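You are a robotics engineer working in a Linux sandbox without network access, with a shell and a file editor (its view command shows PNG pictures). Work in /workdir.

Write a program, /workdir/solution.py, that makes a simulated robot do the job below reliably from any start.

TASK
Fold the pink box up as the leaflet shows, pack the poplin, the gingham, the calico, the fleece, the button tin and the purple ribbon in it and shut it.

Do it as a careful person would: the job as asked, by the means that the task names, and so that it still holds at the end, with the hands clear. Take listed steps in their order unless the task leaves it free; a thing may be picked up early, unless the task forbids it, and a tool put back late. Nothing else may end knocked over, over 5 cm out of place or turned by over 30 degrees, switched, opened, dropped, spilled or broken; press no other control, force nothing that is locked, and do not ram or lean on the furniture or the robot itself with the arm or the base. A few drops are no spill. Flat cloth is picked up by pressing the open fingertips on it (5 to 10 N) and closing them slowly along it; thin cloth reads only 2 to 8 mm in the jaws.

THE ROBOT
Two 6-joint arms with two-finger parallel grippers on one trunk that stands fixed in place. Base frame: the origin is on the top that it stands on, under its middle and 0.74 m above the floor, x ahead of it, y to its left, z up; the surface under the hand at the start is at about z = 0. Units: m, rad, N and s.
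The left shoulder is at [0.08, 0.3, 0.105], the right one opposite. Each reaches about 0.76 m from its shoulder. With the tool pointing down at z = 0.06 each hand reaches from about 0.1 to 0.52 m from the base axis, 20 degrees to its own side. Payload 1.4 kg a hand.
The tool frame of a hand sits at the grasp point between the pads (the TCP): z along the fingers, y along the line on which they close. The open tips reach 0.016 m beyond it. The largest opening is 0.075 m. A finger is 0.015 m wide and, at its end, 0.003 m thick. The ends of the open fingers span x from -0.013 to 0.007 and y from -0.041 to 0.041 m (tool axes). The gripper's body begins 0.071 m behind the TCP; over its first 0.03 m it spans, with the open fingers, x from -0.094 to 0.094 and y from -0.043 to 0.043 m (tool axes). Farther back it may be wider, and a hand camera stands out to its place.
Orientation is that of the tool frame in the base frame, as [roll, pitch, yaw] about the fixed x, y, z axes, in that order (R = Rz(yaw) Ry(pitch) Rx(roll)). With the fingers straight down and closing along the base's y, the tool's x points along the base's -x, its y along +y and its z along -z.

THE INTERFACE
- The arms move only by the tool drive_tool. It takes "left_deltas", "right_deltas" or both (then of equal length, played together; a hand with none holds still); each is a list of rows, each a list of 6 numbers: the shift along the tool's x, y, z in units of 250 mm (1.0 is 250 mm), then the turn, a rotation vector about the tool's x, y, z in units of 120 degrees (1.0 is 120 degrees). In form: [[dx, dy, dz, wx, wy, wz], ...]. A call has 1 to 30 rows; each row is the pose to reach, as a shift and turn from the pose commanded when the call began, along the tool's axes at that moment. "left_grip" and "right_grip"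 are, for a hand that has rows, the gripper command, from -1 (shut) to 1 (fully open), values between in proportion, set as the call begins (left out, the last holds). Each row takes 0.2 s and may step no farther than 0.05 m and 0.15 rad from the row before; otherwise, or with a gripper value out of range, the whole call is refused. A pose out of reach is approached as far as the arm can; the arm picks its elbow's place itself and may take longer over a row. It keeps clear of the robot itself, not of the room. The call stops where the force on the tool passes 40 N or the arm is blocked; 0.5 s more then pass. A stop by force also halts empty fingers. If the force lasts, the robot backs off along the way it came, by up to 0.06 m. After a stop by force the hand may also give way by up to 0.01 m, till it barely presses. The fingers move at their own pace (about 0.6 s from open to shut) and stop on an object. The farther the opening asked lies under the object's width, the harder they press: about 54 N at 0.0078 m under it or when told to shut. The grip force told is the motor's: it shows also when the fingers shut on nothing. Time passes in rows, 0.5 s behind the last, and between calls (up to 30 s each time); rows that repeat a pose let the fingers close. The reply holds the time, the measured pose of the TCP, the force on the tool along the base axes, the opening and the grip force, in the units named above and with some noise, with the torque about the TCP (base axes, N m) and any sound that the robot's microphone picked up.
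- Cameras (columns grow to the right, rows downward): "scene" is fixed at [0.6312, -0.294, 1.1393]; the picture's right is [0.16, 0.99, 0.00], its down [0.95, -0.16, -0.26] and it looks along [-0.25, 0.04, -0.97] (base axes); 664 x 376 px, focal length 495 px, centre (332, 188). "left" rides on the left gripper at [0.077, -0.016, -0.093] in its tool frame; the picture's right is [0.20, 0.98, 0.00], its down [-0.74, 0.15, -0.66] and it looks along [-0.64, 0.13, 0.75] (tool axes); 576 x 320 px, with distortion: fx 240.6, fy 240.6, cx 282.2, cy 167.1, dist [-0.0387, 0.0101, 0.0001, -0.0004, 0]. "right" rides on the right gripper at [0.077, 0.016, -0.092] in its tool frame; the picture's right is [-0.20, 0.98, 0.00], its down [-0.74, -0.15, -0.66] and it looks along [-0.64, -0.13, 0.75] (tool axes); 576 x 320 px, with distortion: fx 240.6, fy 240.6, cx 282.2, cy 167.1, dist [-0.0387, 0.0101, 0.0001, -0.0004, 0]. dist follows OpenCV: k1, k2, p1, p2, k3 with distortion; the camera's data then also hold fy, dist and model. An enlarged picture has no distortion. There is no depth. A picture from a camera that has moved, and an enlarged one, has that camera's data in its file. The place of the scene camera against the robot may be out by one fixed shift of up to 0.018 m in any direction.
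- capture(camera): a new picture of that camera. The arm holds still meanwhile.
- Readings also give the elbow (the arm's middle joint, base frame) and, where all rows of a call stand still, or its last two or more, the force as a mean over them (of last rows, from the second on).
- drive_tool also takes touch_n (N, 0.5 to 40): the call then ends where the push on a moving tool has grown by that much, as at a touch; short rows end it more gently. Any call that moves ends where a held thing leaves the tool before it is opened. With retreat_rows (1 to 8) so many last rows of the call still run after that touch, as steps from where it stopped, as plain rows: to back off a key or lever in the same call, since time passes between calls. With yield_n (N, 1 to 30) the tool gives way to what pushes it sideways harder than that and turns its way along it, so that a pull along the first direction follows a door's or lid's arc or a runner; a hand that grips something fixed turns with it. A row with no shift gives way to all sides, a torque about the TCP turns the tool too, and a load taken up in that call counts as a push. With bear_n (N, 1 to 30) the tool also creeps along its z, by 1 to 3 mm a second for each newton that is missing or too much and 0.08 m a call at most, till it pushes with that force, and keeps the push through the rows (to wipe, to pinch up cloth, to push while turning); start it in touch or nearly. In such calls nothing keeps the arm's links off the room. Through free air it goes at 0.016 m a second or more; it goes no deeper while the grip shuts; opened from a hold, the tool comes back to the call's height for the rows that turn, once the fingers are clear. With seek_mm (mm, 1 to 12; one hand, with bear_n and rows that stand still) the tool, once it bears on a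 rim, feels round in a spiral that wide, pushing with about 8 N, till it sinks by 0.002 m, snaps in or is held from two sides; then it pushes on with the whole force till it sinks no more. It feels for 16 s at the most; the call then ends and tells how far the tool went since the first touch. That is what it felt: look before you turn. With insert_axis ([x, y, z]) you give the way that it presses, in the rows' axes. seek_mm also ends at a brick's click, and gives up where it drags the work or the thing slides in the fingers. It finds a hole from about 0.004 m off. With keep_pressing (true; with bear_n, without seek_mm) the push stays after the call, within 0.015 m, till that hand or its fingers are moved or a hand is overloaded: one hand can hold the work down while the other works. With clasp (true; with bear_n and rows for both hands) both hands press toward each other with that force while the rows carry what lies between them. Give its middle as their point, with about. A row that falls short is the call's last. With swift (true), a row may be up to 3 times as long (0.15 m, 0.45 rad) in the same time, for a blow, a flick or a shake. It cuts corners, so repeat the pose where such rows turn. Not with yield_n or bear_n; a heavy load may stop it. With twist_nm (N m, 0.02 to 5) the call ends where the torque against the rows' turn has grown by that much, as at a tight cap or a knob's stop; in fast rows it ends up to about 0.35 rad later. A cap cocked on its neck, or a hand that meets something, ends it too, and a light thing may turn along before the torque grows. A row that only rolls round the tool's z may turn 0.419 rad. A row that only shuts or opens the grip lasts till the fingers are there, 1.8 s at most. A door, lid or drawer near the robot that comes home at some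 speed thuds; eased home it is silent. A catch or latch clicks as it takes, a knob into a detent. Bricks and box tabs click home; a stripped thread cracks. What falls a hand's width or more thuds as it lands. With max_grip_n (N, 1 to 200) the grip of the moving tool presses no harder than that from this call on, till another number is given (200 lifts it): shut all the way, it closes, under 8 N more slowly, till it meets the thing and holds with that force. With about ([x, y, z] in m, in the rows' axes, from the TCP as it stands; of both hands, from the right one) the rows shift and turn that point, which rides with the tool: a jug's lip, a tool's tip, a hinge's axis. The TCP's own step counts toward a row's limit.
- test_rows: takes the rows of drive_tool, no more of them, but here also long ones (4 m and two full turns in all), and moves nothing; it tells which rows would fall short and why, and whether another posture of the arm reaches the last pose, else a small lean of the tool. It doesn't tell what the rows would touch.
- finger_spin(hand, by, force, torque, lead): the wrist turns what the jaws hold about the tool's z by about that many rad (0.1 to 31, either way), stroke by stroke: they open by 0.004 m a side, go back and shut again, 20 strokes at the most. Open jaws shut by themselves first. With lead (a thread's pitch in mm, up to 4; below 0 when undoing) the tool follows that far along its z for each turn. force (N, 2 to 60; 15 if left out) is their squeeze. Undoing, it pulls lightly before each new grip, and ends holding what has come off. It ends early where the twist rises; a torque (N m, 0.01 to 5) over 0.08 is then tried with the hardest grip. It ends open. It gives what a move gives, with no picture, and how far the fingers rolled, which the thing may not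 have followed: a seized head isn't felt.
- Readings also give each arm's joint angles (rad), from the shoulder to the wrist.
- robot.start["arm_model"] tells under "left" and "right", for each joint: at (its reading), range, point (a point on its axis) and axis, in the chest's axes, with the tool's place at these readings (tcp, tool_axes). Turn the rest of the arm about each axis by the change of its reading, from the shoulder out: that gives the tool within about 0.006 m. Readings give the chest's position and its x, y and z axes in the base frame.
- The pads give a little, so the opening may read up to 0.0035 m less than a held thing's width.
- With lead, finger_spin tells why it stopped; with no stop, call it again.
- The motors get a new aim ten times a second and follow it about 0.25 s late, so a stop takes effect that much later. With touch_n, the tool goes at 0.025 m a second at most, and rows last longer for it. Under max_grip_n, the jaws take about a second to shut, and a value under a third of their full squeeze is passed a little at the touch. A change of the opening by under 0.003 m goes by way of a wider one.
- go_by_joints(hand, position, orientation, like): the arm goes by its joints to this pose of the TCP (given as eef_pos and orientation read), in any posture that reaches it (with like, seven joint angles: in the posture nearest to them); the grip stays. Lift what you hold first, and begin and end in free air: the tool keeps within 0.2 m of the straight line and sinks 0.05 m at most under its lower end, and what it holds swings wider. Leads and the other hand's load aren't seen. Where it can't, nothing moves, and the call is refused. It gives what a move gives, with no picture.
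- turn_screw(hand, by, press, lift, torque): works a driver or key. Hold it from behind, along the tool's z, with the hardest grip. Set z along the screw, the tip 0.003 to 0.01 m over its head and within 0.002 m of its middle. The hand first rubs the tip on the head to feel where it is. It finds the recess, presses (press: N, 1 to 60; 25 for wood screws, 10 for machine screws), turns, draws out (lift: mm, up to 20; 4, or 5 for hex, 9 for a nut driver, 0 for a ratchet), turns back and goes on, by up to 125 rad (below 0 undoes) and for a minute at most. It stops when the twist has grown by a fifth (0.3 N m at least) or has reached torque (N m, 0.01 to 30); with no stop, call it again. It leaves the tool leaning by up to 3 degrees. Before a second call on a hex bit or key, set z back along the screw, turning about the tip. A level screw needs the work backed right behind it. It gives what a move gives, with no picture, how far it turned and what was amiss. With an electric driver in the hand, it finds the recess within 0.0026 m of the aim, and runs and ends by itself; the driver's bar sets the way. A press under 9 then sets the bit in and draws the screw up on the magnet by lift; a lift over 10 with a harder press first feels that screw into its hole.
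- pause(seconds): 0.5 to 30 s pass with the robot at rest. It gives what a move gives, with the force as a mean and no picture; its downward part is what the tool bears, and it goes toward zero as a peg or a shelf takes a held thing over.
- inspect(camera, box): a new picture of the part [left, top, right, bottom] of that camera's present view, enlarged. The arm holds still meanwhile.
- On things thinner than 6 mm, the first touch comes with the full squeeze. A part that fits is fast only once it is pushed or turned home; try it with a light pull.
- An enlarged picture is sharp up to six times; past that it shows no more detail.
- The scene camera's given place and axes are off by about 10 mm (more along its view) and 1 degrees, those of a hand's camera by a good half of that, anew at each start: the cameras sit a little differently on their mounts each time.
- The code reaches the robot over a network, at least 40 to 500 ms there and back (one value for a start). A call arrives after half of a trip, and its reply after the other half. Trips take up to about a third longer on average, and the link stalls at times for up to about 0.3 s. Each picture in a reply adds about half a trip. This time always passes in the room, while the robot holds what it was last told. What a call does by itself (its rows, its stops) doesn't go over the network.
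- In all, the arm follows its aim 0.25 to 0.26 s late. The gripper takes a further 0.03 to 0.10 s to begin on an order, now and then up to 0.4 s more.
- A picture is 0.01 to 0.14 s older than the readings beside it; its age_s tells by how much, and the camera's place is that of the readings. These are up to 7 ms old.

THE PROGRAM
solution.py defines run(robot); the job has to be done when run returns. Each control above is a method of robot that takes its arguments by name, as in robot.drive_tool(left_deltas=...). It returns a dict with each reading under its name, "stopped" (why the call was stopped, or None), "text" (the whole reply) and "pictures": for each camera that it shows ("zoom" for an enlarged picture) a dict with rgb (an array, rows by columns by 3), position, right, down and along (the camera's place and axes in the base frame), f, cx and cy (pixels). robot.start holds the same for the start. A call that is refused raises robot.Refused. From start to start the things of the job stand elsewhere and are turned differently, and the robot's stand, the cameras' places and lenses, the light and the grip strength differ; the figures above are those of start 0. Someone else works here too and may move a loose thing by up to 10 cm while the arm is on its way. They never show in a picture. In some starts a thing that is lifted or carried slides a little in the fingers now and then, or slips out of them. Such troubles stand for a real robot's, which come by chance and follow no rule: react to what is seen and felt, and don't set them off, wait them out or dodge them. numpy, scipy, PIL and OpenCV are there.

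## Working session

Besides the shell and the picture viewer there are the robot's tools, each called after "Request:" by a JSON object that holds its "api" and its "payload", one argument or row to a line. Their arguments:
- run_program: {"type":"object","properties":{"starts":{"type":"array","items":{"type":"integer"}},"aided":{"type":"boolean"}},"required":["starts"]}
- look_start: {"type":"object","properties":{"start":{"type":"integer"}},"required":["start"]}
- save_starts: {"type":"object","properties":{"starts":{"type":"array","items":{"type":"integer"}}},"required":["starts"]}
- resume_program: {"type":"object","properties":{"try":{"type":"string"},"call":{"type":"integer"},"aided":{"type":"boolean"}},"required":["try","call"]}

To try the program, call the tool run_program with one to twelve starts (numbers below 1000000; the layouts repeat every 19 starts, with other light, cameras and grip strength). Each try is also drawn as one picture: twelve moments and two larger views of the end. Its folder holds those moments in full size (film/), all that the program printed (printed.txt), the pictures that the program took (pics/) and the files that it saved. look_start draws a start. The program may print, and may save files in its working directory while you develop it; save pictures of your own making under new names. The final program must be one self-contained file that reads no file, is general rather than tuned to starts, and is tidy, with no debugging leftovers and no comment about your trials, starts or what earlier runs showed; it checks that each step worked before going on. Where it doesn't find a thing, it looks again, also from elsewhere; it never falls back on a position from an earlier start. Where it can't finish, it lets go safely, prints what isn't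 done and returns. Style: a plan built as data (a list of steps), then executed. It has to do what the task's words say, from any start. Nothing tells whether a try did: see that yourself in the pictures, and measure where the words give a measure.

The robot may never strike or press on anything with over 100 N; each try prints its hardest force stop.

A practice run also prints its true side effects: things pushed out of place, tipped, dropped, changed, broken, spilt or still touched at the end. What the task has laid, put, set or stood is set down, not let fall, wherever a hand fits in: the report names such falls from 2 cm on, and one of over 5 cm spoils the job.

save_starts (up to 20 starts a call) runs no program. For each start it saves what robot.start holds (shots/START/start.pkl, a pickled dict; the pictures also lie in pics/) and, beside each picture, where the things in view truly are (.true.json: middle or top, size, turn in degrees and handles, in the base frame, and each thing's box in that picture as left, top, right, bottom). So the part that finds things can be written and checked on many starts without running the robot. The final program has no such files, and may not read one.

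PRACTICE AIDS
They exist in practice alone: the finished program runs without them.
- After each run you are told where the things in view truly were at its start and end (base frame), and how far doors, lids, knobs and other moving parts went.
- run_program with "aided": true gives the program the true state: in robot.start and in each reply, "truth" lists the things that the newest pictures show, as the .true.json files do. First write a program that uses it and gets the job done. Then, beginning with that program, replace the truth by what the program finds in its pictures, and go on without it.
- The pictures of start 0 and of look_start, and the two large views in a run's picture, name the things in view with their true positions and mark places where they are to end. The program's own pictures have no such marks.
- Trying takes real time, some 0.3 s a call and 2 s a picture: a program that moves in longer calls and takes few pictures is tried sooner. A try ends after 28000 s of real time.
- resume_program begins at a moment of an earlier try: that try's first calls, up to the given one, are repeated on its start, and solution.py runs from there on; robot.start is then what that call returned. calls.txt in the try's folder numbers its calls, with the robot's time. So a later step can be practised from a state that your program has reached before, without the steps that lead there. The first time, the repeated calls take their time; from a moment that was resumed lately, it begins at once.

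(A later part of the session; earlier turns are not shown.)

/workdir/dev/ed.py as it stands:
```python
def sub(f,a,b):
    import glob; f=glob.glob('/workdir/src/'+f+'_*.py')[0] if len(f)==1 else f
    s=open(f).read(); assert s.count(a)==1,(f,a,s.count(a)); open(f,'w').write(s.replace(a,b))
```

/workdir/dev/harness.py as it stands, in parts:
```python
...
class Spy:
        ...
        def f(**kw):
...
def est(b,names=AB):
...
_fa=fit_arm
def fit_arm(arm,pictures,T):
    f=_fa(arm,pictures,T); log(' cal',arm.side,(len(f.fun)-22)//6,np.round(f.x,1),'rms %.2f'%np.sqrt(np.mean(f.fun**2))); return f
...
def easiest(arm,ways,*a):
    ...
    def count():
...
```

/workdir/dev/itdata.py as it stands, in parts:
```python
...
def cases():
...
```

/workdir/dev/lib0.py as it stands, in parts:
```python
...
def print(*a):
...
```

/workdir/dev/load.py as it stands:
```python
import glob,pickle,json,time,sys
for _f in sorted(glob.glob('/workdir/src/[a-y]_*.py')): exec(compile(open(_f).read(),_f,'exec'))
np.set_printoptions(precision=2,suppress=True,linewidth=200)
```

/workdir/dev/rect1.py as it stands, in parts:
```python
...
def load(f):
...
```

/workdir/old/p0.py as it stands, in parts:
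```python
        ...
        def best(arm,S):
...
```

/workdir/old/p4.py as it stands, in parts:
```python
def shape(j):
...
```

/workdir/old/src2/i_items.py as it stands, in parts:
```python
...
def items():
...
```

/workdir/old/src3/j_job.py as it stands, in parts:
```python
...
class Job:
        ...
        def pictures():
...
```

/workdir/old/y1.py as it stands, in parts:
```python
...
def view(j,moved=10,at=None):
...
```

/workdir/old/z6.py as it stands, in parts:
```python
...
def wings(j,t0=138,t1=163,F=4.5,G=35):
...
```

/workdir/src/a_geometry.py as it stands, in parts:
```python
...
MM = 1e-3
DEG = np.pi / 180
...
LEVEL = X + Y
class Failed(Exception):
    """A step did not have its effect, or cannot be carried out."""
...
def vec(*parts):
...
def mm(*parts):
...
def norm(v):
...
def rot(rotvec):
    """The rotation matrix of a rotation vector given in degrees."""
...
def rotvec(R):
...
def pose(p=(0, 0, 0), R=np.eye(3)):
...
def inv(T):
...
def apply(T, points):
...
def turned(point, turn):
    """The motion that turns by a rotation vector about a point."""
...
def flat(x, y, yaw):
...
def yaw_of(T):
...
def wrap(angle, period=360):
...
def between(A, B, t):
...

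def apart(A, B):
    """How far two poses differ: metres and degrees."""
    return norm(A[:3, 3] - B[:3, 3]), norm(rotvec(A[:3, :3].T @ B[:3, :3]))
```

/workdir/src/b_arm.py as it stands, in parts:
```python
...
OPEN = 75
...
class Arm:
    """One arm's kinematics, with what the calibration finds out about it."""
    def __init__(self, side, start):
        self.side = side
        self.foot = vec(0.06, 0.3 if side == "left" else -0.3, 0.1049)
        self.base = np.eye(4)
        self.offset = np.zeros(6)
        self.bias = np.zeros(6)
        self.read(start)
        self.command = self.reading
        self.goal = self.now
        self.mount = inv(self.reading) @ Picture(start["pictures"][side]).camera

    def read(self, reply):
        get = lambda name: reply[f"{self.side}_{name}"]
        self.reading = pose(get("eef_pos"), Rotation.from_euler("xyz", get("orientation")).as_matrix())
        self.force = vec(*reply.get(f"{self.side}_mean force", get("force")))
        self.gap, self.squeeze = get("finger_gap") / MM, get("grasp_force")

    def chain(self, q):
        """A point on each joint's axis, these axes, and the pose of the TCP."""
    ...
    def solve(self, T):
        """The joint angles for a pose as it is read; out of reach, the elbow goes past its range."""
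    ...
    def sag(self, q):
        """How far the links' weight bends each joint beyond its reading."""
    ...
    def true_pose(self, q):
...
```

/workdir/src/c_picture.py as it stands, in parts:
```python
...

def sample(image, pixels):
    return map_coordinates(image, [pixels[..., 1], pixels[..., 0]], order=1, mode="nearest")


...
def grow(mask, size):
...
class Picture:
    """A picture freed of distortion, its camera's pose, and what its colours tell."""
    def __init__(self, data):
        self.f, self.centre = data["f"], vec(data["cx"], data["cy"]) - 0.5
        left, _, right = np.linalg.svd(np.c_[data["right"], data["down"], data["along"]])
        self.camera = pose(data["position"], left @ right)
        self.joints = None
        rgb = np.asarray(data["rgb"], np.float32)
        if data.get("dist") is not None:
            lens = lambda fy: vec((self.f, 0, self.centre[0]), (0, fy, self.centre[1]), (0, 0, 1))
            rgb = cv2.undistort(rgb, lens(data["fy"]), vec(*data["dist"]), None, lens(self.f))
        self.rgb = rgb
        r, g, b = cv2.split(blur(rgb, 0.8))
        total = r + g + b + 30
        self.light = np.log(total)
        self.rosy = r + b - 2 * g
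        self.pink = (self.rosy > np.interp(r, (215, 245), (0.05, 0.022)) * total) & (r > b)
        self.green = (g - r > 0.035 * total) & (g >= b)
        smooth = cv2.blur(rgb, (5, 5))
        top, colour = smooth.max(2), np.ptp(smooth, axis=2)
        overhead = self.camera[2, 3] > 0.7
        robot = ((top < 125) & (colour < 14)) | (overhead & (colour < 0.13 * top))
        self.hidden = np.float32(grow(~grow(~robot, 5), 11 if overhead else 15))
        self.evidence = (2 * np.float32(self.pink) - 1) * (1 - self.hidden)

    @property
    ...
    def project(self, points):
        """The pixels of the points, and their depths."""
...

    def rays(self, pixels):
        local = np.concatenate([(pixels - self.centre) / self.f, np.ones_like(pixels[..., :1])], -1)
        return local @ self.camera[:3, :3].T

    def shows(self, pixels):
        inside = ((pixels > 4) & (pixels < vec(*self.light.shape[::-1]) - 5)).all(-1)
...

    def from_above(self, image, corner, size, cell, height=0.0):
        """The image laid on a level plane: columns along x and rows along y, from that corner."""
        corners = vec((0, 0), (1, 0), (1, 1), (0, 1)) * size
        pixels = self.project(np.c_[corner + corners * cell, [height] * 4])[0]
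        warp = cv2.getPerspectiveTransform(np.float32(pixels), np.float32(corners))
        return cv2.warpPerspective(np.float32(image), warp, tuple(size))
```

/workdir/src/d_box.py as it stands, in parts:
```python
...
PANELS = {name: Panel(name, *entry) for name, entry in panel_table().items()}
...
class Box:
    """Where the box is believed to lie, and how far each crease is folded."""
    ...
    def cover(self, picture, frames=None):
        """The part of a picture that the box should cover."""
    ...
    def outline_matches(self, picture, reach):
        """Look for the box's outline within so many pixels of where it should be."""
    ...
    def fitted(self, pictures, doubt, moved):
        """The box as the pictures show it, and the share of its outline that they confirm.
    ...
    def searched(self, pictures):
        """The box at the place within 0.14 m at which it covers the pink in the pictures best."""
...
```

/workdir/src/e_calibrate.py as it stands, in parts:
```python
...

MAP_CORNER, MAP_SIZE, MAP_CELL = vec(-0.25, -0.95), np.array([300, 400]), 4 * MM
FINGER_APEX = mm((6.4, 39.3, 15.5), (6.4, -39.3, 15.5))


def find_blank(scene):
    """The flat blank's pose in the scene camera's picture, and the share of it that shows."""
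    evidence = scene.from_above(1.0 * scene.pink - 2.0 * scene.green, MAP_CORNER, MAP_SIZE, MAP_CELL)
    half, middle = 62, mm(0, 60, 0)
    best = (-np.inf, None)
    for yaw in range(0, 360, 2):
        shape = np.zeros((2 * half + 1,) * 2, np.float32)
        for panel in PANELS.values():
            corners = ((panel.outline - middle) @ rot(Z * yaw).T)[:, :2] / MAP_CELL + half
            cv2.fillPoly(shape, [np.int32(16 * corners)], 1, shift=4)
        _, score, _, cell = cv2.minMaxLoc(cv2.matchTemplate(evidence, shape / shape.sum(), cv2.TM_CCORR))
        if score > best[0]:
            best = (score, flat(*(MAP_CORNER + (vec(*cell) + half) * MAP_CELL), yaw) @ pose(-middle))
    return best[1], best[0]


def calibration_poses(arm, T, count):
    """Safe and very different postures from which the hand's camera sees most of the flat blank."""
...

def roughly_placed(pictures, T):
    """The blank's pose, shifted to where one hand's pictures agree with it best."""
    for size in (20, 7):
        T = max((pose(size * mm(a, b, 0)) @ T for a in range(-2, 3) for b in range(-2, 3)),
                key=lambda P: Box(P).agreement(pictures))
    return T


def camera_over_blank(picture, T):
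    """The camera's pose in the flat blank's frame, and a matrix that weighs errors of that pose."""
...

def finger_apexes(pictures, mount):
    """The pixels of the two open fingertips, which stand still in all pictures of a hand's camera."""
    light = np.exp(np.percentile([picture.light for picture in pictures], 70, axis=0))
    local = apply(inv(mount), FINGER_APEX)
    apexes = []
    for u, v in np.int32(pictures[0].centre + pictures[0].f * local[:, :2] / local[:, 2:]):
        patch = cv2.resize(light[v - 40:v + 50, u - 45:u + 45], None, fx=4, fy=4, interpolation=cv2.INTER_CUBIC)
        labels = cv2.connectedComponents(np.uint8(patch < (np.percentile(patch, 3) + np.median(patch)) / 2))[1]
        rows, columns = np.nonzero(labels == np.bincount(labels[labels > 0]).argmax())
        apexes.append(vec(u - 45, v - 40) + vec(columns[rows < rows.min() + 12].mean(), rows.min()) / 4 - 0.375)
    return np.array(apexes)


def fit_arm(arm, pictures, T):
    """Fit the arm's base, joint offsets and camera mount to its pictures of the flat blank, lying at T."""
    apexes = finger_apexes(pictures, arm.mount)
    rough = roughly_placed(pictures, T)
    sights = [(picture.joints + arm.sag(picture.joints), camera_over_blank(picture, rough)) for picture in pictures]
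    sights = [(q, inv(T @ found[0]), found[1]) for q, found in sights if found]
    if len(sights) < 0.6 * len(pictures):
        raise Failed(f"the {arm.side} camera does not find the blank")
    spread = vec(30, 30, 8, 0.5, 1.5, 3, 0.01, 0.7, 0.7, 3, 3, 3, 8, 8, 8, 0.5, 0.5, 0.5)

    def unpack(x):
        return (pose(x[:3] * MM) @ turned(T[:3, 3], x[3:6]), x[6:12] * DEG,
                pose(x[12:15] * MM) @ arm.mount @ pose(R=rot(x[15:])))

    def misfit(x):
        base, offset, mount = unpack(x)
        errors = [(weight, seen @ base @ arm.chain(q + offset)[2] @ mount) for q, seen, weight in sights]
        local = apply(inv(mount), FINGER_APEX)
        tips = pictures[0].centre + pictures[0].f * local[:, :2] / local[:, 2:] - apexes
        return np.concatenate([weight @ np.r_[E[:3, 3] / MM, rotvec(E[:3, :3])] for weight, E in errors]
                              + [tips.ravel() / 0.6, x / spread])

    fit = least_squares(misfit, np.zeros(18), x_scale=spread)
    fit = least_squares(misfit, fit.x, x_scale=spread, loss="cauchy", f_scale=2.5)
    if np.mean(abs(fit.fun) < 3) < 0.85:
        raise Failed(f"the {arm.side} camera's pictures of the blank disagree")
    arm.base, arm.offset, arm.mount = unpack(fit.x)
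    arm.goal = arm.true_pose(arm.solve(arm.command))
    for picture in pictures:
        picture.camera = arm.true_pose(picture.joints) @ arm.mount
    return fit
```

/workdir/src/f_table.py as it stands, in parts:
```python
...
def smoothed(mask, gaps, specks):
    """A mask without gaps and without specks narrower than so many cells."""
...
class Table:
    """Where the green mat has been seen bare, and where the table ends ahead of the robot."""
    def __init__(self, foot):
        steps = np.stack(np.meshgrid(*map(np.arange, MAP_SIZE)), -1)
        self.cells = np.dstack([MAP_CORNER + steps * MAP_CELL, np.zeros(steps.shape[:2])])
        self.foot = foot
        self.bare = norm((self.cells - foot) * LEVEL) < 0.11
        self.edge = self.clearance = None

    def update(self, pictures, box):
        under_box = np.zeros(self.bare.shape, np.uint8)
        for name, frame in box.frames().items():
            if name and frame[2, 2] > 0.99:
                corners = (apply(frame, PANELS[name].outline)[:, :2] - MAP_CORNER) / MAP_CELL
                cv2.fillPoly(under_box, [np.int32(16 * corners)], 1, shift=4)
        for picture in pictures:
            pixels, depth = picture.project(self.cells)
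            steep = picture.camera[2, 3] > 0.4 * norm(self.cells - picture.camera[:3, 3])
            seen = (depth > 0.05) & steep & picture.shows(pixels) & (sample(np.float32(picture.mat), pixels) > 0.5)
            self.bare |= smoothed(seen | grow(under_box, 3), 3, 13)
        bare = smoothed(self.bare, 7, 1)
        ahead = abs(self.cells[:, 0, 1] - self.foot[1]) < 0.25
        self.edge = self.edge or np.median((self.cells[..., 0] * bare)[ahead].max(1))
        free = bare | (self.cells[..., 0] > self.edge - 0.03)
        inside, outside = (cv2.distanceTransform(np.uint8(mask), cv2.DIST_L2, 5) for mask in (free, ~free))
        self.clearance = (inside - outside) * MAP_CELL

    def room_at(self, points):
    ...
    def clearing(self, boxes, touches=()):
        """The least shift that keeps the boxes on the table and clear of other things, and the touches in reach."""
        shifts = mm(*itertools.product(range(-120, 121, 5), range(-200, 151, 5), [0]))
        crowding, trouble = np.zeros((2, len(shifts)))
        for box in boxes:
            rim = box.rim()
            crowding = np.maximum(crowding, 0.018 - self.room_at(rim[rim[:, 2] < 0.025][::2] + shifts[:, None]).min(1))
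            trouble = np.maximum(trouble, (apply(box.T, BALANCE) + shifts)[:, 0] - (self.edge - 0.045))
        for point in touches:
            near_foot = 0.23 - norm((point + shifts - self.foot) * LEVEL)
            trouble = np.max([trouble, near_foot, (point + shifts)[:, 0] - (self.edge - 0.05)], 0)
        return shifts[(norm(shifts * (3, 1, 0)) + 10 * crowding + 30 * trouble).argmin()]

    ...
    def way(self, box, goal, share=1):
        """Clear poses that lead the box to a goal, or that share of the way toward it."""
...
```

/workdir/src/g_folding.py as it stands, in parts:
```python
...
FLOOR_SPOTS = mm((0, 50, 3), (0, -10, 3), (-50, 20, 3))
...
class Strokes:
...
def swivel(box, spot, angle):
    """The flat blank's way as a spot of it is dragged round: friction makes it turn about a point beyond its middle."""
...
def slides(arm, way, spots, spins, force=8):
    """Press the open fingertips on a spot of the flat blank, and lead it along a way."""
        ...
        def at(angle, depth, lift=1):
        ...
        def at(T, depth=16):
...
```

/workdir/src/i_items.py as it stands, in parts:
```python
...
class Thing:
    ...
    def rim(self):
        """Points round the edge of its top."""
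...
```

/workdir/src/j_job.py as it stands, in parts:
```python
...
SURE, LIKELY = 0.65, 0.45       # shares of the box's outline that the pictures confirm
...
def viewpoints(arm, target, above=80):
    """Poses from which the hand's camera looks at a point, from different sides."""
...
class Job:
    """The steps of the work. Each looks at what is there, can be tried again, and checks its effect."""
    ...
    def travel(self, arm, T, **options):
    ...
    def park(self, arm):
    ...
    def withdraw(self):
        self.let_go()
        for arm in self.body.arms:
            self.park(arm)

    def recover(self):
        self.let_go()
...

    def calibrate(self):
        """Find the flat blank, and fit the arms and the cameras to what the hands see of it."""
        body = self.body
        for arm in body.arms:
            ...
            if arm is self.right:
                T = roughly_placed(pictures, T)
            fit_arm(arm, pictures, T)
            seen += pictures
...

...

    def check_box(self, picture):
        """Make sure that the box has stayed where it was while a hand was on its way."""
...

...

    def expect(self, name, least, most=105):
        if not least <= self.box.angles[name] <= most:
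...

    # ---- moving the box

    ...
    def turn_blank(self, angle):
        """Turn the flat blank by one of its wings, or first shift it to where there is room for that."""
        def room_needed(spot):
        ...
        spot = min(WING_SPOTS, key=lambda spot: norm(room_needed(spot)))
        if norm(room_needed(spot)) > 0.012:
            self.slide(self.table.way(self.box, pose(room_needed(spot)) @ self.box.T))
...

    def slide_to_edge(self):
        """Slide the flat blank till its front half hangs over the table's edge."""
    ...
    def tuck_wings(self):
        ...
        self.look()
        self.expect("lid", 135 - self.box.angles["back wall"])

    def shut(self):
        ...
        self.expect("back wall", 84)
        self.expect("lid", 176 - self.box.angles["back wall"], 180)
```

```bash
cd /workdir && cp -r src old/src5 && python3 - <<'E'
exec(open('dev/ed.py').read())
s=open('src/e_calibrate.py').read()
def cut(s,a,b,new):
    i=s.index(a); j=s.index(b,i) if b else len(s); return s[:i]+new+s[j:]
s=cut(s,'MAP_CORNER, MAP_SIZE','FINGER_APEX','')
s=cut(s,'def find_blank','    half, middle','''def find_blank(pictures):
    """Roughly where the pictures show the flat blank."""
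    evidence = np.float32(sum(picture.mapped(1.0 * picture.pink - 2.0 * picture.green) for picture in pictures))
''')
s=s.replace("    return best[1], best[0]\n","    return best[1]\n")
s=cut(s,'def roughly_placed','def finger_apexes','''def place_camera(picture, T, steps, reaches, spread):
    """Move a picture's camera to where it sees the flat blank at T as the picture shows it.

    It is first panned and tilted in steps of so many degrees, then fitted to the edges within so many pixels.
    The spread tells how far off (mm, degrees) it may have been.
    """
    blank, given = Box(T), picture.camera

    def overlap(camera):
        picture.camera = camera
        return np.vdot((picture.pink - 0.5) * (1 - picture.hidden), blank.cover(picture))

    def misfit(x):
        camera = picture.camera @ pose(x[:3] * MM, rot(x[3:]))
        return np.r_[(apply(inv(camera), found.points) * found.planes).sum(1), numbers(inv(given) @ camera) / np.repeat(spread, 3)]

    for step in steps:
        picture.camera = max([picture.camera @ pose(R=rot(step * vec(a, b, 0)))
                              for a in range(-3, 4) for b in range(-3, 4)], key=overlap)
    for reach in reaches:
        found = blank.outline_matches(picture, reach)
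        fit = least_squares(misfit, np.zeros(6), loss="cauchy", f_scale=reach / 5)
        picture.camera = picture.camera @ pose(fit.x[:3] * MM, rot(fit.x[3:]))
    return fit


def sights_of_blank(pictures):
    """For each picture that shows it well: the camera's pose in the blank's frame, and weights for errors of that pose."""
    T = find_blank(pictures)
    for picture in pictures:
        fit = place_camera(picture, T, (2.5, 0.8), (20, 14, 10, 6, 4, 4), (60, 15))
        if len(fit.fun) > 75 and np.mean(abs(fit.fun) < 0.7) > 0.8:
            spread = 0.25 * np.linalg.inv(fit.jac.T @ fit.jac) + np.diag([0.4 ** 2] * 3 + [0.12 ** 2] * 3)
            yield picture, inv(T) @ picture.camera, np.linalg.cholesky(np.linalg.inv(spread)).T


''')
s=cut(s,'def fit_arm',None,'''def fit_arm(arm, pictures, T):
    """Fit the arm's base, joint offsets and camera mount to its pictures of the flat blank, lying at T."""
    apexes = finger_apexes(pictures, arm.mount)
    sights = [(picture.joints + arm.sag(picture.joints), inv(T @ camera), weight)
              for picture, camera, weight in sights_of_blank(pictures)]
    if len(sights) < 0.6 * len(pictures):
        raise Failed(f"the {arm.side} camera does not find the blank")
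    spread = vec(30, 30, 8, 0.5, 1.5, 3, 0.01, 0.7, 0.7, 3, 3, 3, 8, 8, 8, 0.5, 0.5, 0.5)

    def unpack(x):
        return (pose(x[:3] * MM) @ turned(T[:3, 3], x[3:6]), x[6:12] * DEG,
                pose(x[12:15] * MM) @ arm.mount @ pose(R=rot(x[15:])))

    def misfit(x):
        base, offset, mount = unpack(x)
        local = apply(inv(mount), FINGER_APEX)
        tips = pictures[0].centre + pictures[0].f * local[:, :2] / local[:, 2:] - apexes
        return np.concatenate([weight @ numbers(seen @ base @ arm.chain(q + offset)[2] @ mount) for q, seen, weight in sights]
                              + [tips.ravel() / 0.6, x / spread])

    fit = least_squares(misfit, np.zeros(18), x_scale=spread)
    fit = least_squares(misfit, fit.x, x_scale=spread, loss="cauchy", f_scale=2.5)
    if np.mean(abs(fit.fun) < 3) < 0.85:
        raise Failed(f"the {arm.side} camera's pictures of the blank disagree")
    arm.adopt(*unpack(fit.x))
    return fit


''')
open('src/e_calibrate.py','w').write(s)
sub('a','''def apart(A, B):''','''def numbers(T):
    """A small motion as its shift (mm) and its rotation vector."""
    return np.r_[T[:3, 3] / MM, rotvec(T[:3, :3])]


def apart(A, B):''')
sub('b','''        self.base = np.eye(4)
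        self.offset = np.zeros(6)
        self.bias = np.zeros(6)
        self.read(start)
        self.command = self.reading
        self.goal = self.now
        self.mount = inv(self.reading) @ Picture(start["pictures"][side]).camera
''','''        self.read(start)
        self.command = self.reading
        self.nominal = np.eye(4), np.zeros(6), inv(self.reading) @ Picture(start["pictures"][side]).camera
        self.adopt(*self.nominal)

    def adopt(self, base, offset, mount):
        """From now on, reckon with this place of the arm, these errors of its readings and this place of its camera."""
        self.base, self.offset, self.mount = base, offset, mount
        self.goal, self.bias = self.true_pose(self.solve(self.command)), np.zeros(6)
''')
sub('c','''def sample(image, pixels):''','''MAP_CORNER, MAP_CELL = vec(-0.25, -0.95), 4 * MM
MAP = np.stack(np.meshgrid(np.arange(300), np.arange(400), 0), -1)[:, :, 0] * MAP_CELL + (*MAP_CORNER, 0)


def sample(image, pixels):''')
sub('c','''        overhead = self.camera[2, 3] > 0.7
        robot = ((top < 125) & (colour < 14)) | (overhead & (colour < 0.13 * top))
        self.hidden = np.float32(grow(~grow(~robot, 5), 11 if overhead else 15))
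        self.evidence = (2 * np.float32(self.pink) - 1) * (1 - self.hidden)
''','''        distant = norm(self.camera[:3, 3]) > 0.95
        robot = ((top < 125) & (colour < 14)) | (distant & (colour < 0.13 * top))
        self.hidden = np.float32(grow(~grow(~robot, 5), 11 if distant else 15))
        self.evidence = (np.float32(self.pink) - self.green) * (1 - self.hidden)
''')
sub('c','''    def from_above(self, image, corner, size, cell, height=0.0):''','''    def mapped(self, image):
        """The image laid on the map of the table, each cell weighted by how steeply the camera looks at it."""
        pixels, depth = self.project(MAP)
        steep = self.camera[2, 3] / norm(MAP - self.camera[:3, 3])
        return sample(np.float32(image), pixels) * steep * ((depth > 0.05) & self.shows(pixels))

    def from_above(self, image, corner, size, cell, height):''')
sub('c','''    def rays(self, pixels):
        local = np.concatenate([(pixels - self.centre) / self.f, np.ones_like(pixels[..., :1])], -1)
        return local @ self.camera[:3, :3].T

''','')
sub('f','''        steps = np.stack(np.meshgrid(*map(np.arange, MAP_SIZE)), -1)
        self.cells = np.dstack([MAP_CORNER + steps * MAP_CELL, np.zeros(steps.shape[:2])])
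''','')
sub('f','''            pixels, depth = picture.project(self.cells)
            steep = picture.camera[2, 3] > 0.4 * norm(self.cells - picture.camera[:3, 3])
            seen = (depth > 0.05) & steep & picture.shows(pixels) & (sample(np.float32(picture.mat), pixels) > 0.5)
            self.bare |= smoothed(seen | grow(under_box, 3), 3, 13)
''','''            self.bare |= smoothed((picture.mapped(picture.mat) > 0.4) | grow(under_box, 3), 3, 13)
''')
s=open('src/f_table.py').read().replace('self.cells','MAP'); open('src/f_table.py','w').write(s)
E
grep -n "\.rays\|self.cells" src/*.py dev/harness.py
cat > dev/t8.py <<'E'
# offline calibrate on recorded pictures
exec(open('/workdir/dev/load.py').read())
cv2.setNumThreads(1)
import os,re
def P(f):
    d=json.load(open(f[:-4]+'.json')); d['rgb']=cv2.imread(f)[...,::-1]; return Picture(d)
ims=[]
for run in sys.argv[2:]:
    t0=time.time()
    s=int(run.split('start')[1]); st=pickle.load(open(f'/workdir/shots/{s}/start.pkl','rb'))
    tr=[t for t in json.load(open(glob.glob(f'/workdir/shots/{s}/pics/000_scene.true.json')[0])) if t['name']=='pink box'][0]
    TT=flat(*tr['centre'][:2],tr['yaw']); e=lambda T:'(%.0f %.0f %.1f)'%(*(T-TT)[:2,3]*1e3,wrap(yaw_of(T)-tr['yaw']))
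    fs=sorted(glob.glob(run+'/pics/*.png'),key=lambda f:int(os.path.basename(f).split('_')[0]))[3:]
    sc=[f for f in fs if 'scene' in f]; o=[run[5:],'hint',e(find_blank([P(sc[0])]))]; seen=[]
    for side,n in (('right',12),('left',9)):
        arm=Arm(side,st); ps=[P(f) for f in fs if side in f][:n]
        for p in ps: p.joints=arm.solve(p.camera@inv(arm.mount))
        if side=='right': T=find_blank(ps); o+=['hand',e(T)]; R=arm
        try: f=fit_arm(arm,ps,T)
        except Failed as x: o+=[str(x)]; continue
        o+=[(len(f.fun)-22)//6,'%.2f'%np.sqrt(np.mean(f.fun**2))]
        if side=='right':
            back=inv(flat(*arm.base[:2,3],yaw_of(arm.base))); T=back@T; arm.adopt(back@arm.base,arm.offset,arm.mount); o+=['recentred',e(T)]
        for p in ps: p.camera=arm.true_pose(p.joints)@arm.mount
        seen+=ps
    p=P(sc[0]); g=p.camera; f=place_camera(p,T,(1,.3),(6,4,4),(25,1.5)); o+=['scene',len(f.fun),'%.2f'%np.mean(abs(f.fun)<.7),np.round(numbers(inv(g)@p.camera),1)]
    row=[]
    for pics in (seen,seen+[p]):
        tb=Table(R.foot); tb.update(pics,Box(T)); o+=['%.3f'%tb.edge]
        row.append(np.dstack([tb.bare*255,(tb.clearance>0)*255,(tb.clearance>.02)*128]).astype(np.uint8).transpose(1,0,2)[50:220,30:350])
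    ims.append(np.vstack(row))
    print(*o,'%.0fs'%(time.time()-t0),flush=True)
while len(ims)%3: ims.append(ims[0]*0)
cv2.imwrite(sys.argv[1],np.vstack([np.hstack(ims[i:i+3]) for i in range(0,len(ims),3)]))
E
R=($(ls -d runs/086*)); (python3 dev/t8.py /tmp/a.png ${R[@]:0:6} > /tmp/a.txt 2>&1 &  python3 dev/t8.py /tmp/b.png ${R[@]:6} > /tmp/b.txt 2>&1; wait); cat /tmp/a.txt /tmp/b.txt
```

```text
Traceback (most recent call last):
  File "/workdir/dev/t8.py", line 11, in <module>
    tr=[t for t in json.load(open(glob.glob(f'/workdir/shots/{s}/pics/000_scene.true.json')[0])) if t['name']=='pink box'][0]
                                                                                                    ~^^^^^^^^
TypeError: string indices must be integers, not 'str'
Traceback (most recent call last):
  File "/workdir/dev/t8.py", line 11, in <module>
    tr=[t for t in json.load(open(glob.glob(f'/workdir/shots/{s}/pics/000_scene.true.json')[0])) if t['name']=='pink box'][0]
                                                                                                    ~^^^^^^^^
TypeError: string indices must be integers, not 'str'
```

```bash
cd /workdir && cat dev/itdata.py; head -c 300 shots/41/pics/000_scene.true.json; sed -i "s/true.json')\[0\])) if/true.json')[0]))['things'] if/" dev/t8.py
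R=($(ls -d runs/086*)); (python3 dev/t8.py /tmp/a.png ${R[@]:0:6} > /tmp/a.txt 2>&1 &  python3 dev/t8.py /tmp/b.png ${R[@]:6} > /tmp/b.txt 2>&1; wait); cat /tmp/a.txt /tmp/b.txt
```

```text
G=['poplin','gingham','calico','fleece','button tin','purple ribbon']
def cases():
    for d in sorted(glob.glob('/workdir/shots/*'),key=lambda d:int(d.split('/')[-1])):
        st=pickle.load(open(d+'/start.pkl','rb'))
        for c in ('scene','left','right'):
            t=json.load(open(f'{d}/pics/000_{c}.true.json')); t=t if isinstance(t,list) else t['things']
            t={x['name']:x for x in t}
            if c=='scene': yield d.split('/')[-1]+c[0],Picture(st['pictures'][c]),t
    for f in sorted(glob.glob('/workdir/runs/*/survey.pkl')):
        pics,truth,T=pickle.load(open(f,'rb'))
        for i,(tag,p) in enumerate(pics): yield f.split('start')[1].split('/')[0]+tag[0]+str(i),Picture(p),truth
{"time_s": 0.0, "things": [{"name": "pink box", "centre": [0.267, -0.255, 0.002], "size": [0.203, 0.143, 0.003], "yaw": 95.0, "tilt": 0, "foot_top_z": [0.0, 0.003], "box": [274, 210, 340, 226]}, {"name": "poplin", "centre": [0.402, 0.007, 0.016], "size": [0.078, 0.044, 0.016], "yaw": -163.0, "tilt":086_start27 hint (-20 9 1.0) hand (-2 6 -1.0) 12 0.73 recentred (-5 -2 0.2) 8 1.13 scene 27 0.93 [-5.1  3.6  0.1 -0.4 -0.6 -0.1] 0.482 0.490 23s
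086_start38 hint (9 -20 -1.0) hand (9 -4 -1.0) 12 0.86 recentred (-9 2 -0.2) 9 0.86 scene 184 0.99 [ -4.3 -13.7  17.    0.2   0.7  -0.4] 0.482 0.482 24s
086_start39 hint (3 -9 -1.0) hand (-1 5 -3.0) 12 1.01 recentred (-4 1 0.3) 9 0.64 scene 237 0.99 [ 11.3   9.4 -28.4   0.6   0.1  -0.8] 0.482 0.482 16s
086_start41 hint (-33 -7 -1.0) hand (2 -7 3.0) 12 0.81 recentred (-13 4 0.5) the left camera does not find the blank scene 220 0.96 [41.3 -1.8  2.2 -0.2 -1.4 -0.2] 0.474 0.474 13s
086_start42 hint (-19 22 1.0) hand (-7 6 1.0) 11 0.87 recentred (6 -6 -0.7) 9 0.83 scene 232 0.97 [-29.5  -0.3   5.9   0.1  -0.5   1.8] 0.494 0.494 17s
Traceback (most recent call last):
  File "/workdir/dev/t8.py", line 19, in <module>
    try: f=fit_arm(arm,ps,T)
           ~~~~~~~^^^^^^^^^^
  File "/workdir/src/e_calibrate.py", line 99, in fit_arm
    apexes = finger_apexes(pictures, arm.mount)
  File "/workdir/src/e_calibrate.py", line 86, in finger_apexes
    light = np.exp(np.percentile([picture.light for picture in pictures], 70, axis=0))
                   ~~~~~~~~~~~~~^^^^^^^^^^^^^^^^^^^^^^^^^^^^^^^^^^^^^^^^^^^^^^^^^^^^^
IndexError: index -1 is out of bounds for axis 0 with size 0
086_start45 hint (11 9 -1.0) hand (-3 -8 1.0) 12 0.93 recentred (8 4 -0.2) 9 0.87 scene 236 0.98 [ 2.8  8.4 -9.4  0.4 -0.3 -0.4] 0.498 0.498 20s
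086_start47 hint (35 21 -2.0) hand (-6 4 -4.0) 12 0.89 recentred (6 0 0.1) the left camera does not find the blank scene 197 0.99 [-2.4 -5.6 34.6  1.  -0.9 -0.8] 0.490 0.494 23s
086_start48 hint (8 46 -1.0) hand (-4 -6 -1.0) 11 0.84 recentred (-3 1 0.0) 9 1.05 scene 226 0.99 [-13.   -4.1   6.2   0.9  -0.9  -0.2] 0.534 0.534 15s
086_start49 hint (14 -3 -1.0) hand (-2 1 -1.0) 11 0.95 recentred (-7 1 -0.1) 9 0.97 scene 241 0.97 [ -2.7 -24.6  -6.9  -0.1  -0.    0.1] 0.530 0.530 14s
086_start50 hint (14 -15 1.0) hand (2 -9 -1.0) 12 1.06 recentred (-11 7 0.3) 8 0.79 scene 185 0.98 [ 11.4 -21.7  -1.    0.5   0.3  -0.3] 0.526 0.526 21s
086_start51 hint (16 21 2.0) hand (70 -118 -172.0) the right camera does not find the blank 9 6.69 scene 134 0.57 [172.9   0.8  30.8   0.8  -9.9  -2.2] 0.602 0.602 16s
```

```bash
cd /workdir && cat > dev/t9.py <<'E'
exec(open('/workdir/dev/t8.py').read().split('ims=[]')[0])
ims=[]
for run,side,n in (('51','right',12),('41','left',9),('47','left',9),('27','scene',1)):
    fs=sorted(glob.glob(f'runs/086_start{run}/pics/*.png'),key=lambda f:int(os.path.basename(f).split('_')[0]))[3:]
    ps=[P(f) for f in fs if side in f][:n]
    ev=sum(p.mapped(1.0*p.pink-2.0*p.green) for p in ps); T=find_blank(ps); print(run,T[:2,3],yaw_of(T))
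    im=np.dstack([np.clip(128+ev/abs(ev).max()*200,0,255)]*3).astype(np.uint8)
    for pn in PANELS.values(): cv2.polylines(im,[np.int32((apply(T,pn.outline)[:,:2]-MAP_CORNER)/MAP_CELL)],True,(0,0,255))
    ims.append(cv2.resize(im.transpose(1,0,2)[50:250,30:300],None,fx=1.6,fy=1.6))
    if side=='scene': p=ps[0]; o=p.rgb[...,::-1].copy(); o[p.hidden>0]*=(1,.5,.5); sc=cv2.resize(o.astype(np.uint8),(864,489))
cv2.imwrite('/tmp/a.png',np.vstack([np.hstack(ims[:2]),np.hstack(ims[2:]),sc]))
E
python3 dev/t9.py
```

```text
51 [ 0.41 -0.39] 29.999999999999996
41 [ 0.13 -0.24] -73.99999999999999
47 [ 0.25 -0.41] 176.0
27 [ 0.24 -0.32] -156.0
```

View /tmp/a.png

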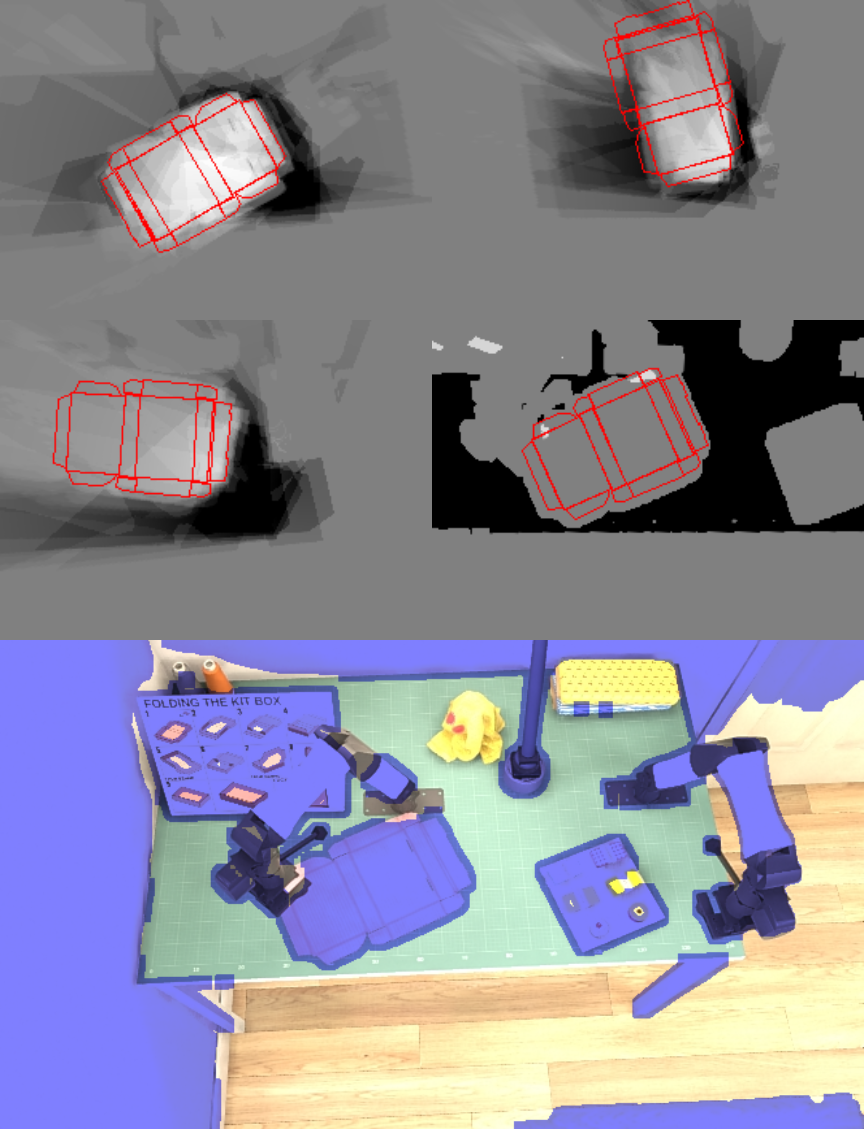

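```bash
cd /workdir && python3 - <<'E'
exec(open('dev/ed.py').read())
sub('c','(distant & (colour < 0.13 * top))','(distant & (colour < 0.13 * top) & ~self.pink)')
sub('e','''def place_camera(''','''def roughly_placed(pictures, T):
    """The blank's pose, shifted to where one hand's pictures agree with it best."""
    for size in (45, 18, 7):
        T = max((pose(size * mm(a, b, 0)) @ T for a in range(-2, 3) for b in range(-2, 3)),
                key=lambda P: sum(overlap(picture, P) for picture in pictures))
    return T


def place_camera(''')
sub('e','''def roughly_placed(''','''def overlap(picture, T):
    return np.vdot((picture.pink - 0.5) * (1 - picture.hidden), Box(T).cover(picture))


def roughly_placed(''')
sub('e','''    def overlap(camera):
        picture.camera = camera
        return np.vdot((picture.pink - 0.5) * (1 - picture.hidden), blank.cover(picture))
''','''    def aimed(camera):
        picture.camera = camera
        return overlap(picture, T)
''')
sub('e','key=overlap)','key=aimed)')
sub('e','def sights_of_blank(pictures):','def sights_of_blank(pictures, T):')
sub('e','''    T = find_blank(pictures)
''','''    T = roughly_placed(pictures, T)
''')
sub('e','sights_of_blank(pictures)]','sights_of_blank(pictures, T)]')
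sub('dev/t8.py','T=find_blank(ps);','T=roughly_placed(ps,find_blank([P(sc[0])]));')
sub('dev/t8.py',"        for p in ps: p.joints","        if not ps: continue\n        for p in ps: p.joints")
E
cat > dev/t3.py <<'E'
exec(open('/workdir/dev/load.py').read()); exec(open('/workdir/dev/itdata.py').read()); cv2.setNumThreads(1)
for tag,p,t in cases():
    if tag[-1]=='s':
        T=find_blank([p]); d,a=norm(T[:2,3]-t['pink box']['centre'][:2])*1e3,wrap(yaw_of(T)-t['pink box']['yaw'])
        if d>50 or abs(a)>4: print(tag,'%.0f %.0f'%(d,a),end=' | ')
E
R=($(ls -d runs/086*)); (python3 dev/t8.py /tmp/a.png ${R[@]:0:6} > /tmp/a.txt 2>&1 &  python3 dev/t8.py /tmp/b.png ${R[@]:6} > /tmp/b.txt 2>&1; wait); cat /tmp/a.txt /tmp/b.txt; python3 dev/t3.py
```

```text
086_start27 hint (-16 1 1.0) hand (2 1 1.0) 11 0.69 recentred (-5 -2 0.2) 8 1.13 scene 62 0.98 [-8.4 -4.   6.7 -0.4  0.2  0.3] 0.482 0.482 35s
086_start38 hint (9 -20 -1.0) hand (9 -2 -1.0) 12 0.86 recentred (-9 2 -0.2) 9 0.87 scene 184 0.99 [ -4.3 -13.7  17.    0.2   0.7  -0.4] 0.482 0.482 33s
086_start39 hint (3 -9 -1.0) hand (-4 9 -1.0) 12 1.00 recentred (-4 1 0.3) 9 1.45 scene 237 0.99 [ 11.3   9.4 -28.4   0.6   0.   -0.8] 0.482 0.482 27s
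086_start41 hint (-33 -7 -1.0) hand (1 0 -1.0) 11 0.82 recentred (-13 4 0.5) 7 1.25 scene 220 0.96 [41.8 -1.8  2.2 -0.2 -1.4 -0.2] 0.474 0.474 38s
086_start42 hint (-19 22 1.0) hand (-1 4 1.0) 12 0.87 recentred (7 -6 -0.7) 9 0.83 scene 237 0.97 [-29.4  -0.2   5.9   0.1  -0.5   1.7] 0.494 0.494 36s
086_start43 hint (-37 -21 3.0) hand (-10 6 3.0) 12 1.01 recentred (12 -2 -0.3) scene 251 0.90 [-14.8   7.    0.2  -0.5  -0.2   1. ] 0.546 0.546 27s
086_start45 hint (11 9 -1.0) hand (-7 -7 -1.0) 12 0.93 recentred (8 4 -0.2) 9 0.86 scene 236 0.98 [ 2.8  8.4 -9.4  0.4 -0.3 -0.4] 0.498 0.498 34s
086_start47 hint (35 21 -2.0) hand (-3 10 -2.0) 12 0.89 recentred (6 0 0.1) 7 0.88 scene 197 0.99 [-2.4 -5.6 34.6  1.  -0.9 -0.8] 0.494 0.494 33s
086_start48 hint (8 46 -1.0) hand (-3 -6 -1.0) 11 0.84 recentred (-3 1 0.0) 9 1.05 scene 226 0.99 [-13.   -4.1   6.2   0.9  -0.9  -0.2] 0.534 0.534 28s
086_start49 hint (14 -3 -1.0) hand (-6 -3 -1.0) 10 0.97 recentred (-7 1 -0.1) 9 0.97 scene 241 0.97 [ -2.8 -24.6  -6.9  -0.1   0.    0.2] 0.530 0.530 37s
086_start50 hint (14 -15 1.0) hand (3 -4 1.0) 11 0.92 recentred (-11 7 0.3) 9 0.71 scene 203 0.98 [ 12.7 -24.1  -0.8   0.4   0.2  -0.3] 0.526 0.526 40s
086_start51 hint (16 21 2.0) hand (5 -6 2.0) 11 0.92 recentred (-16 8 1.1) 9 0.94 scene 262 0.98 [ 15.2 -11.4  -4.1   1.   -0.8   0.6] 0.478 0.478 30s
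68s 55 -1 | 71s 83 1 | 92s 110 179 | 
```

View /tmp/a.png

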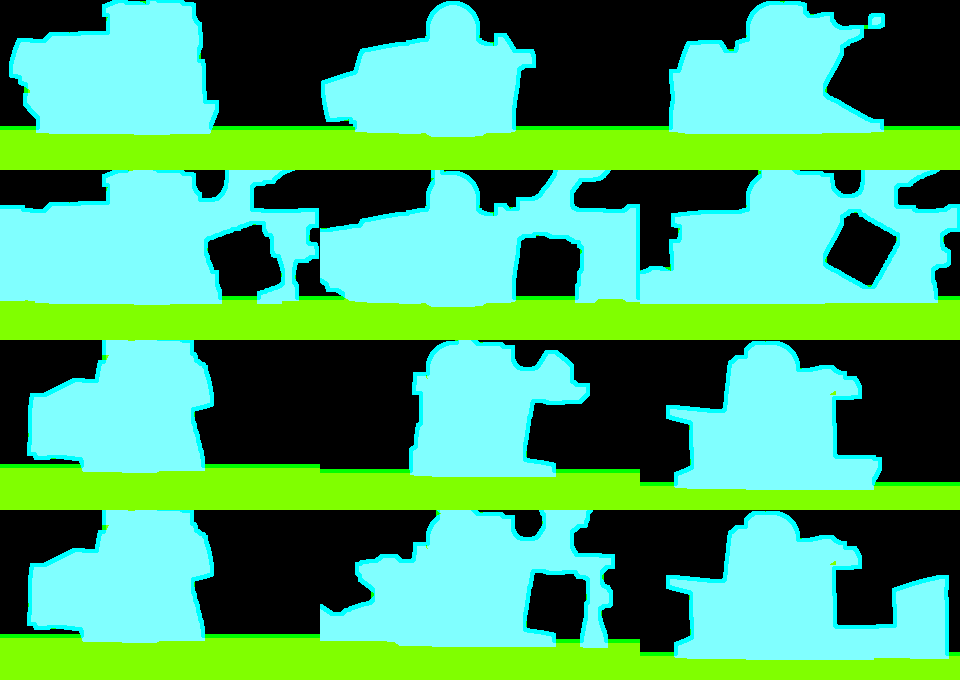

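```bash
cd /workdir && cat >> dev/ed.py <<'E'
def cut(f,a,b,new):
    import glob; f=glob.glob('/workdir/src/'+f+'_*.py')[0] if len(f)==1 else f
    s=open(f).read(); assert s.count(a)==1,(f,a); i=s.index(a); j=s.index(b,i) if b else len(s); open(f,'w').write(s[:i]+new+s[j:])
E
python3 - <<'E'
exec(open('dev/ed.py').read())
sub('e','    half, middle = 62, mm(0, 60, 0)\n','    half = 62\n')
sub('e','panel.outline - middle','panel.outline - BLANK_MIDDLE')
sub('e','pose(-middle)','pose(-BLANK_MIDDLE)')
sub('e','FINGER_APEX = ','BLANK_MIDDLE = mm(0, 60, 0)\nFINGER_APEX = ')
s=open('src/e_calibrate.py').read()
s+='''def fit_arm_and_blank(arm, pictures, hint):
    """Fit the first arm, and tell where the blank lies: about where it was hinted, or else where this hand sees it."""
    seen = find_blank(pictures)
    for guess in (hint, seen, seen @ turned(BLANK_MIDDLE, Z * 180)):
        with contextlib.suppress(Failed):
            T = roughly_placed(pictures, guess)
            fit_arm(arm, pictures, T)
            straight = turned(T[:3, 3], -Z * yaw_of(arm.base))
            arm.adopt(straight @ arm.base, arm.offset, arm.mount)
            return straight @ T
    raise Failed("the blank is not to be seen")


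'''
open('src/e_calibrate.py','w').write(s)
cut('j','    def calibrate(self):','    def check_box','''    def view(self, arm, T):
        self.travel(arm, T, gap=OPEN)
        return self.body.picture(arm)

    def calibrate(self):
        """Find the flat blank, fit the arms and the cameras to what they see of it, and map the table round it."""
        body, left, right = self.body, self.left, self.right
        for arm in body.arms:
            arm.adopt(*arm.nominal)
            self.park(arm)
        hint = find_blank([body.picture()])
        tours = {right: [self.view(right, P) for P in calibration_poses(right, hint, 12)]}
        T = fit_arm_and_blank(right, tours[right], hint)
        self.park(right)
        tours[left] = [self.view(left, P) for P in calibration_poses(left, T, 10)]
        fit_arm(left, tours[left], T)
        self.park(left)
        scene = body.picture()
        place_camera(scene, T, (1, 0.3), (6, 4, 4), (25, 1.5))
        points = (vec(0.28, -0.62, 0), vec(0.48, -0.5, 0), vec(0.48, -0.15, 0), vec(0.28, -0.03, 0), T[:3, 3])
        views = [self.view(right, P) for point in points for P in itertools.islice(viewpoints(right, point, 130), 1)]
        blank, share = Box(T).fitted(views[-1:], {}, 20)
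        if share < LIKELY or (apart(blank.T, T) > vec(7 * MM, 2)).any():
            raise Failed("the blank has been moved")
        for arm, pictures in tours.items():
            for picture in pictures:
                picture.camera = arm.true_pose(picture.joints) @ arm.mount
        body.scene_camera = scene.camera
        self.box = self.before = Box(T)
        self.table.update(tours[right] + tours[left] + views + [scene, body.picture()], self.box)

    def look(self):
        """Find the box again, and how far the creases in doubt are folded; what is surprising, from more sides."""
        self.park(self.left)
        if self.box.angles["back wall"] > 10:
            self.doubt = {"back wall": 4, **self.doubt}
        views, box, share = [], None, 0
        for T in itertools.islice(viewpoints(self.right, self.box.T[:3, 3], self.headroom), 3):
            views.append(self.view(self.right, T))
            pictures = [self.body.picture()] + views
            box, share = self.box.fitted(pictures, self.doubt, 20)
            if share < SURE:
                guesses = [self.box, self.before, self.box.searched(pictures[:2]), self.before.searched(pictures[:2])]
                box, share = max((guess.fitted(pictures, self.doubt, 20) for guess in guesses), key=lambda fit: fit[1])
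            if share >= SURE and all(abs(box.angles[name] - self.box.angles[name]) < 12 for name in self.doubt):
                break
        if share < LIKELY:
            raise Failed("the box is not to be seen as it should be")
        self.box, self.before, self.doubt = box, box, {}

''')
cut('j','    def expect(self','    # ---- moving the box','''    def expect(self, name, least):
        if self.box.angles[name] < least:
            self.doubt = {name: 15}
            raise Failed(f"the {name} stands at {self.box.angles[name]:.0f} degrees")

''')
sub('j','self.box.angles["back wall"], 180)','self.box.angles["back wall"])')
sub('j','''        self.park(arm)
        self.box = self.box.at(find_blank(self.body.picture())[0])
''','''        self.box = self.box.at(way[-1])
''')
cut('j','''        if norm(room_needed(spot)) > 0.012:''','    def slide_to_edge','''        for allowance in (0.012, 0.025, 0.025):
            if norm(room_needed(spot)) > allowance:
                self.slide([self.box.T, pose(room_needed(spot)) @ self.box.T])
        self.slide(swivel(self.box, spot, angle), [spot], (0, 180))

''')
sub('j','''"""Turn the flat blank by one of its wings, or first shift it to where there is room for that."""''','''"""Shift the flat blank to where there is room for it, and turn it by one of its wings."""''')
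sub('f','''            near_foot = 0.23 - norm((point + shifts - self.foot) * LEVEL)
            trouble = np.max([trouble, near_foot, (point + shifts)[:, 0] - (self.edge - 0.05)], 0)
''','''            ahead, from_foot = (point + shifts)[:, 0], norm((point + shifts - self.foot) * LEVEL)
            trouble = np.max([trouble, 0.23 - from_foot, 0.19 - ahead, ahead - (self.edge - 0.05)], 0)
''')
E
cat > dev/t10.py <<'E'
# offline slide_to_edge with ideal slides, on recorded table maps
exec(open('/workdir/dev/off.py').read()); cv2.setNumThreads(1)
rng=np.random.default_rng(int(sys.argv[1]))
done=set()
for f in sorted(glob.glob('/workdir/runs/*/table_*.pkl'))[::-1]:
    s=int(f.split('start')[1].split('/')[0])
    if s in done: continue
    done.add(s)
    d=pickle.load(open(f,'rb')); st=pickle.load(open(f'/workdir/shots/{s%95}/start.pkl','rb'))
    job=Job.__new__(Job); job.right=Arm('right',st); job.table=Table(job.right.foot); job.box=Box(d['T']); job.table.update([Picture(p) for p in d['pics']],job.box)
    o=[]
    def slide(way,spots=FLOOR_SPOTS,spins=range(-90,270,45)):
        p=easiest(job.right,slides(job.right,way,spots,spins))
        room=min(job.table.room_at(Box(between(A,B,t)).rim()).min() for A,B in zip(way,way[1:]) for t in (.25,.5,.75,1))
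        T=between(way[0],way[-1],rng.uniform(.8,1))@flat(*rng.normal(0,.003,2),rng.normal(0,1.2)); job.box=Box(T)
        o.append('%s%.0f/%.0f(%.0f)'%('T' if len(spots)==1 else 's',apart(way[0],way[-1])[0]*1e3,apart(way[0],way[-1])[1],room*1e3))
    job.slide=slide
    e0=est(job.box,[])
    try: job.slide_to_edge()
    except Failed as x: o.append('FAIL '+str(x)+est(job.box,[]))
    print(s,s%19,e0,'%.3f'%job.table.edge,*o,flush=True)
E
python3 dev/t10.py 1
```

```text
51 13 E[341 -282 -156.0] 0.498 s99/0(-26) T41/40(-33) s117/0(-10) T41/40(2) s135/0(8) T41/40(5) s50/0(12) T9/8(16) s104/0(17)
50 12 E[339 -315 82.0] 0.538 s103/0(11) T8/8(14) s149/0(21) s15/0(95)
49 11 E[309 -274 98.0] 0.530 s128/0(28) T8/8(21) s139/0(24) s26/0(93)
48 10 E[366 -376 -162.0] 0.534 s25/0(95) T41/40(17) s125/0(21) T41/40(21) s92/0(34) T39/37(16) s21/0(17) T6/5(19) s111/0(35) s12/0(112)
47 9 E[248 -356 170.0] 0.482 s121/0(-6) T41/40(-20) s112/0(-6) T41/40(11) s18/0(22) T5/5(21) s116/0(29)
45 7 E[284 -307 -158.0] 0.478 s117/0(99) T41/40(80) s115/0(59) T41/40(17) s133/0(20) T41/40(20) T5/5(22) s109/0(29)
42 4 E[262 -223 82.0] 0.482 s120/0(68) T8/8(90) s160/0(81) s22/0(75)
41 3 E[267 -262 94.0] 0.486 s230/0(38)
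39 1 E[286 -249 82.0] 0.482 s120/0(12) T8/8(15) s125/0(34) s13/0(100)
38 0 E[359 -297 180.0] 0.490 s101/0(-14) T41/40(-15) s127/0(4) s29/0(46) T41/40(19) s74/0(32) T21/20(18) s93/0(23)
27 8 E[259 -324 -156.0] 0.490 s121/0(76) s29/0(122) T41/40(77) s101/0(92) T41/40(10) s125/0(21) T41/40(12) s124/0(23)
6 6 E[220 -175 174.0] 0.494 s101/0(33) T41/40(17) s166/0(22) s39/0(67) T41/40(31) s35/0(39) T10/10(41) s121/0(47) s16/0(146)
2 2 E[329 -266 -150.0] 0.534 s53/0(24) T41/40(16) s36/0(42) T41/40(12) s136/0(21) T41/40(17) s45/0(20) T14/13(21) s170/0(41) s20/0(151)
15 15 E[314 -300 84.0] 0.538 s106/0(42) T6/6(59) s197/0(66) s23/0(108)
11 11 E[316 -270 98.0] 0.538 s116/0(29) T8/8(18) s170/0(20) s22/0(114)
9 9 E[246 -360 172.0] 0.474 s124/0(-29) T41/40(-32) s112/0(6) T41/40(10) s49/0(19) T17/16(17) s105/0(28) s14/0(73)
8 8 E[256 -326 -158.0] 0.486 s130/0(83) FAIL the work is out of the right arm's reachE[350 -368 -157.1]
17 17 E[287 -282 76.0] 0.490 s130/0(-20) s53/0(-6) T15/14(25) s87/0(43) s14/0(99)
12 12 E[337 -309 82.0] 0.534 s108/0(12) T8/8(13) s147/0(24) s21/0(101)
0 0 E[365 -297 180.0] 0.498 s95/0(-9) T41/40(-18) s108/0(12) T41/40(8) s103/0(14) T21/20(14) s98/0(18) s15/0(99)
```

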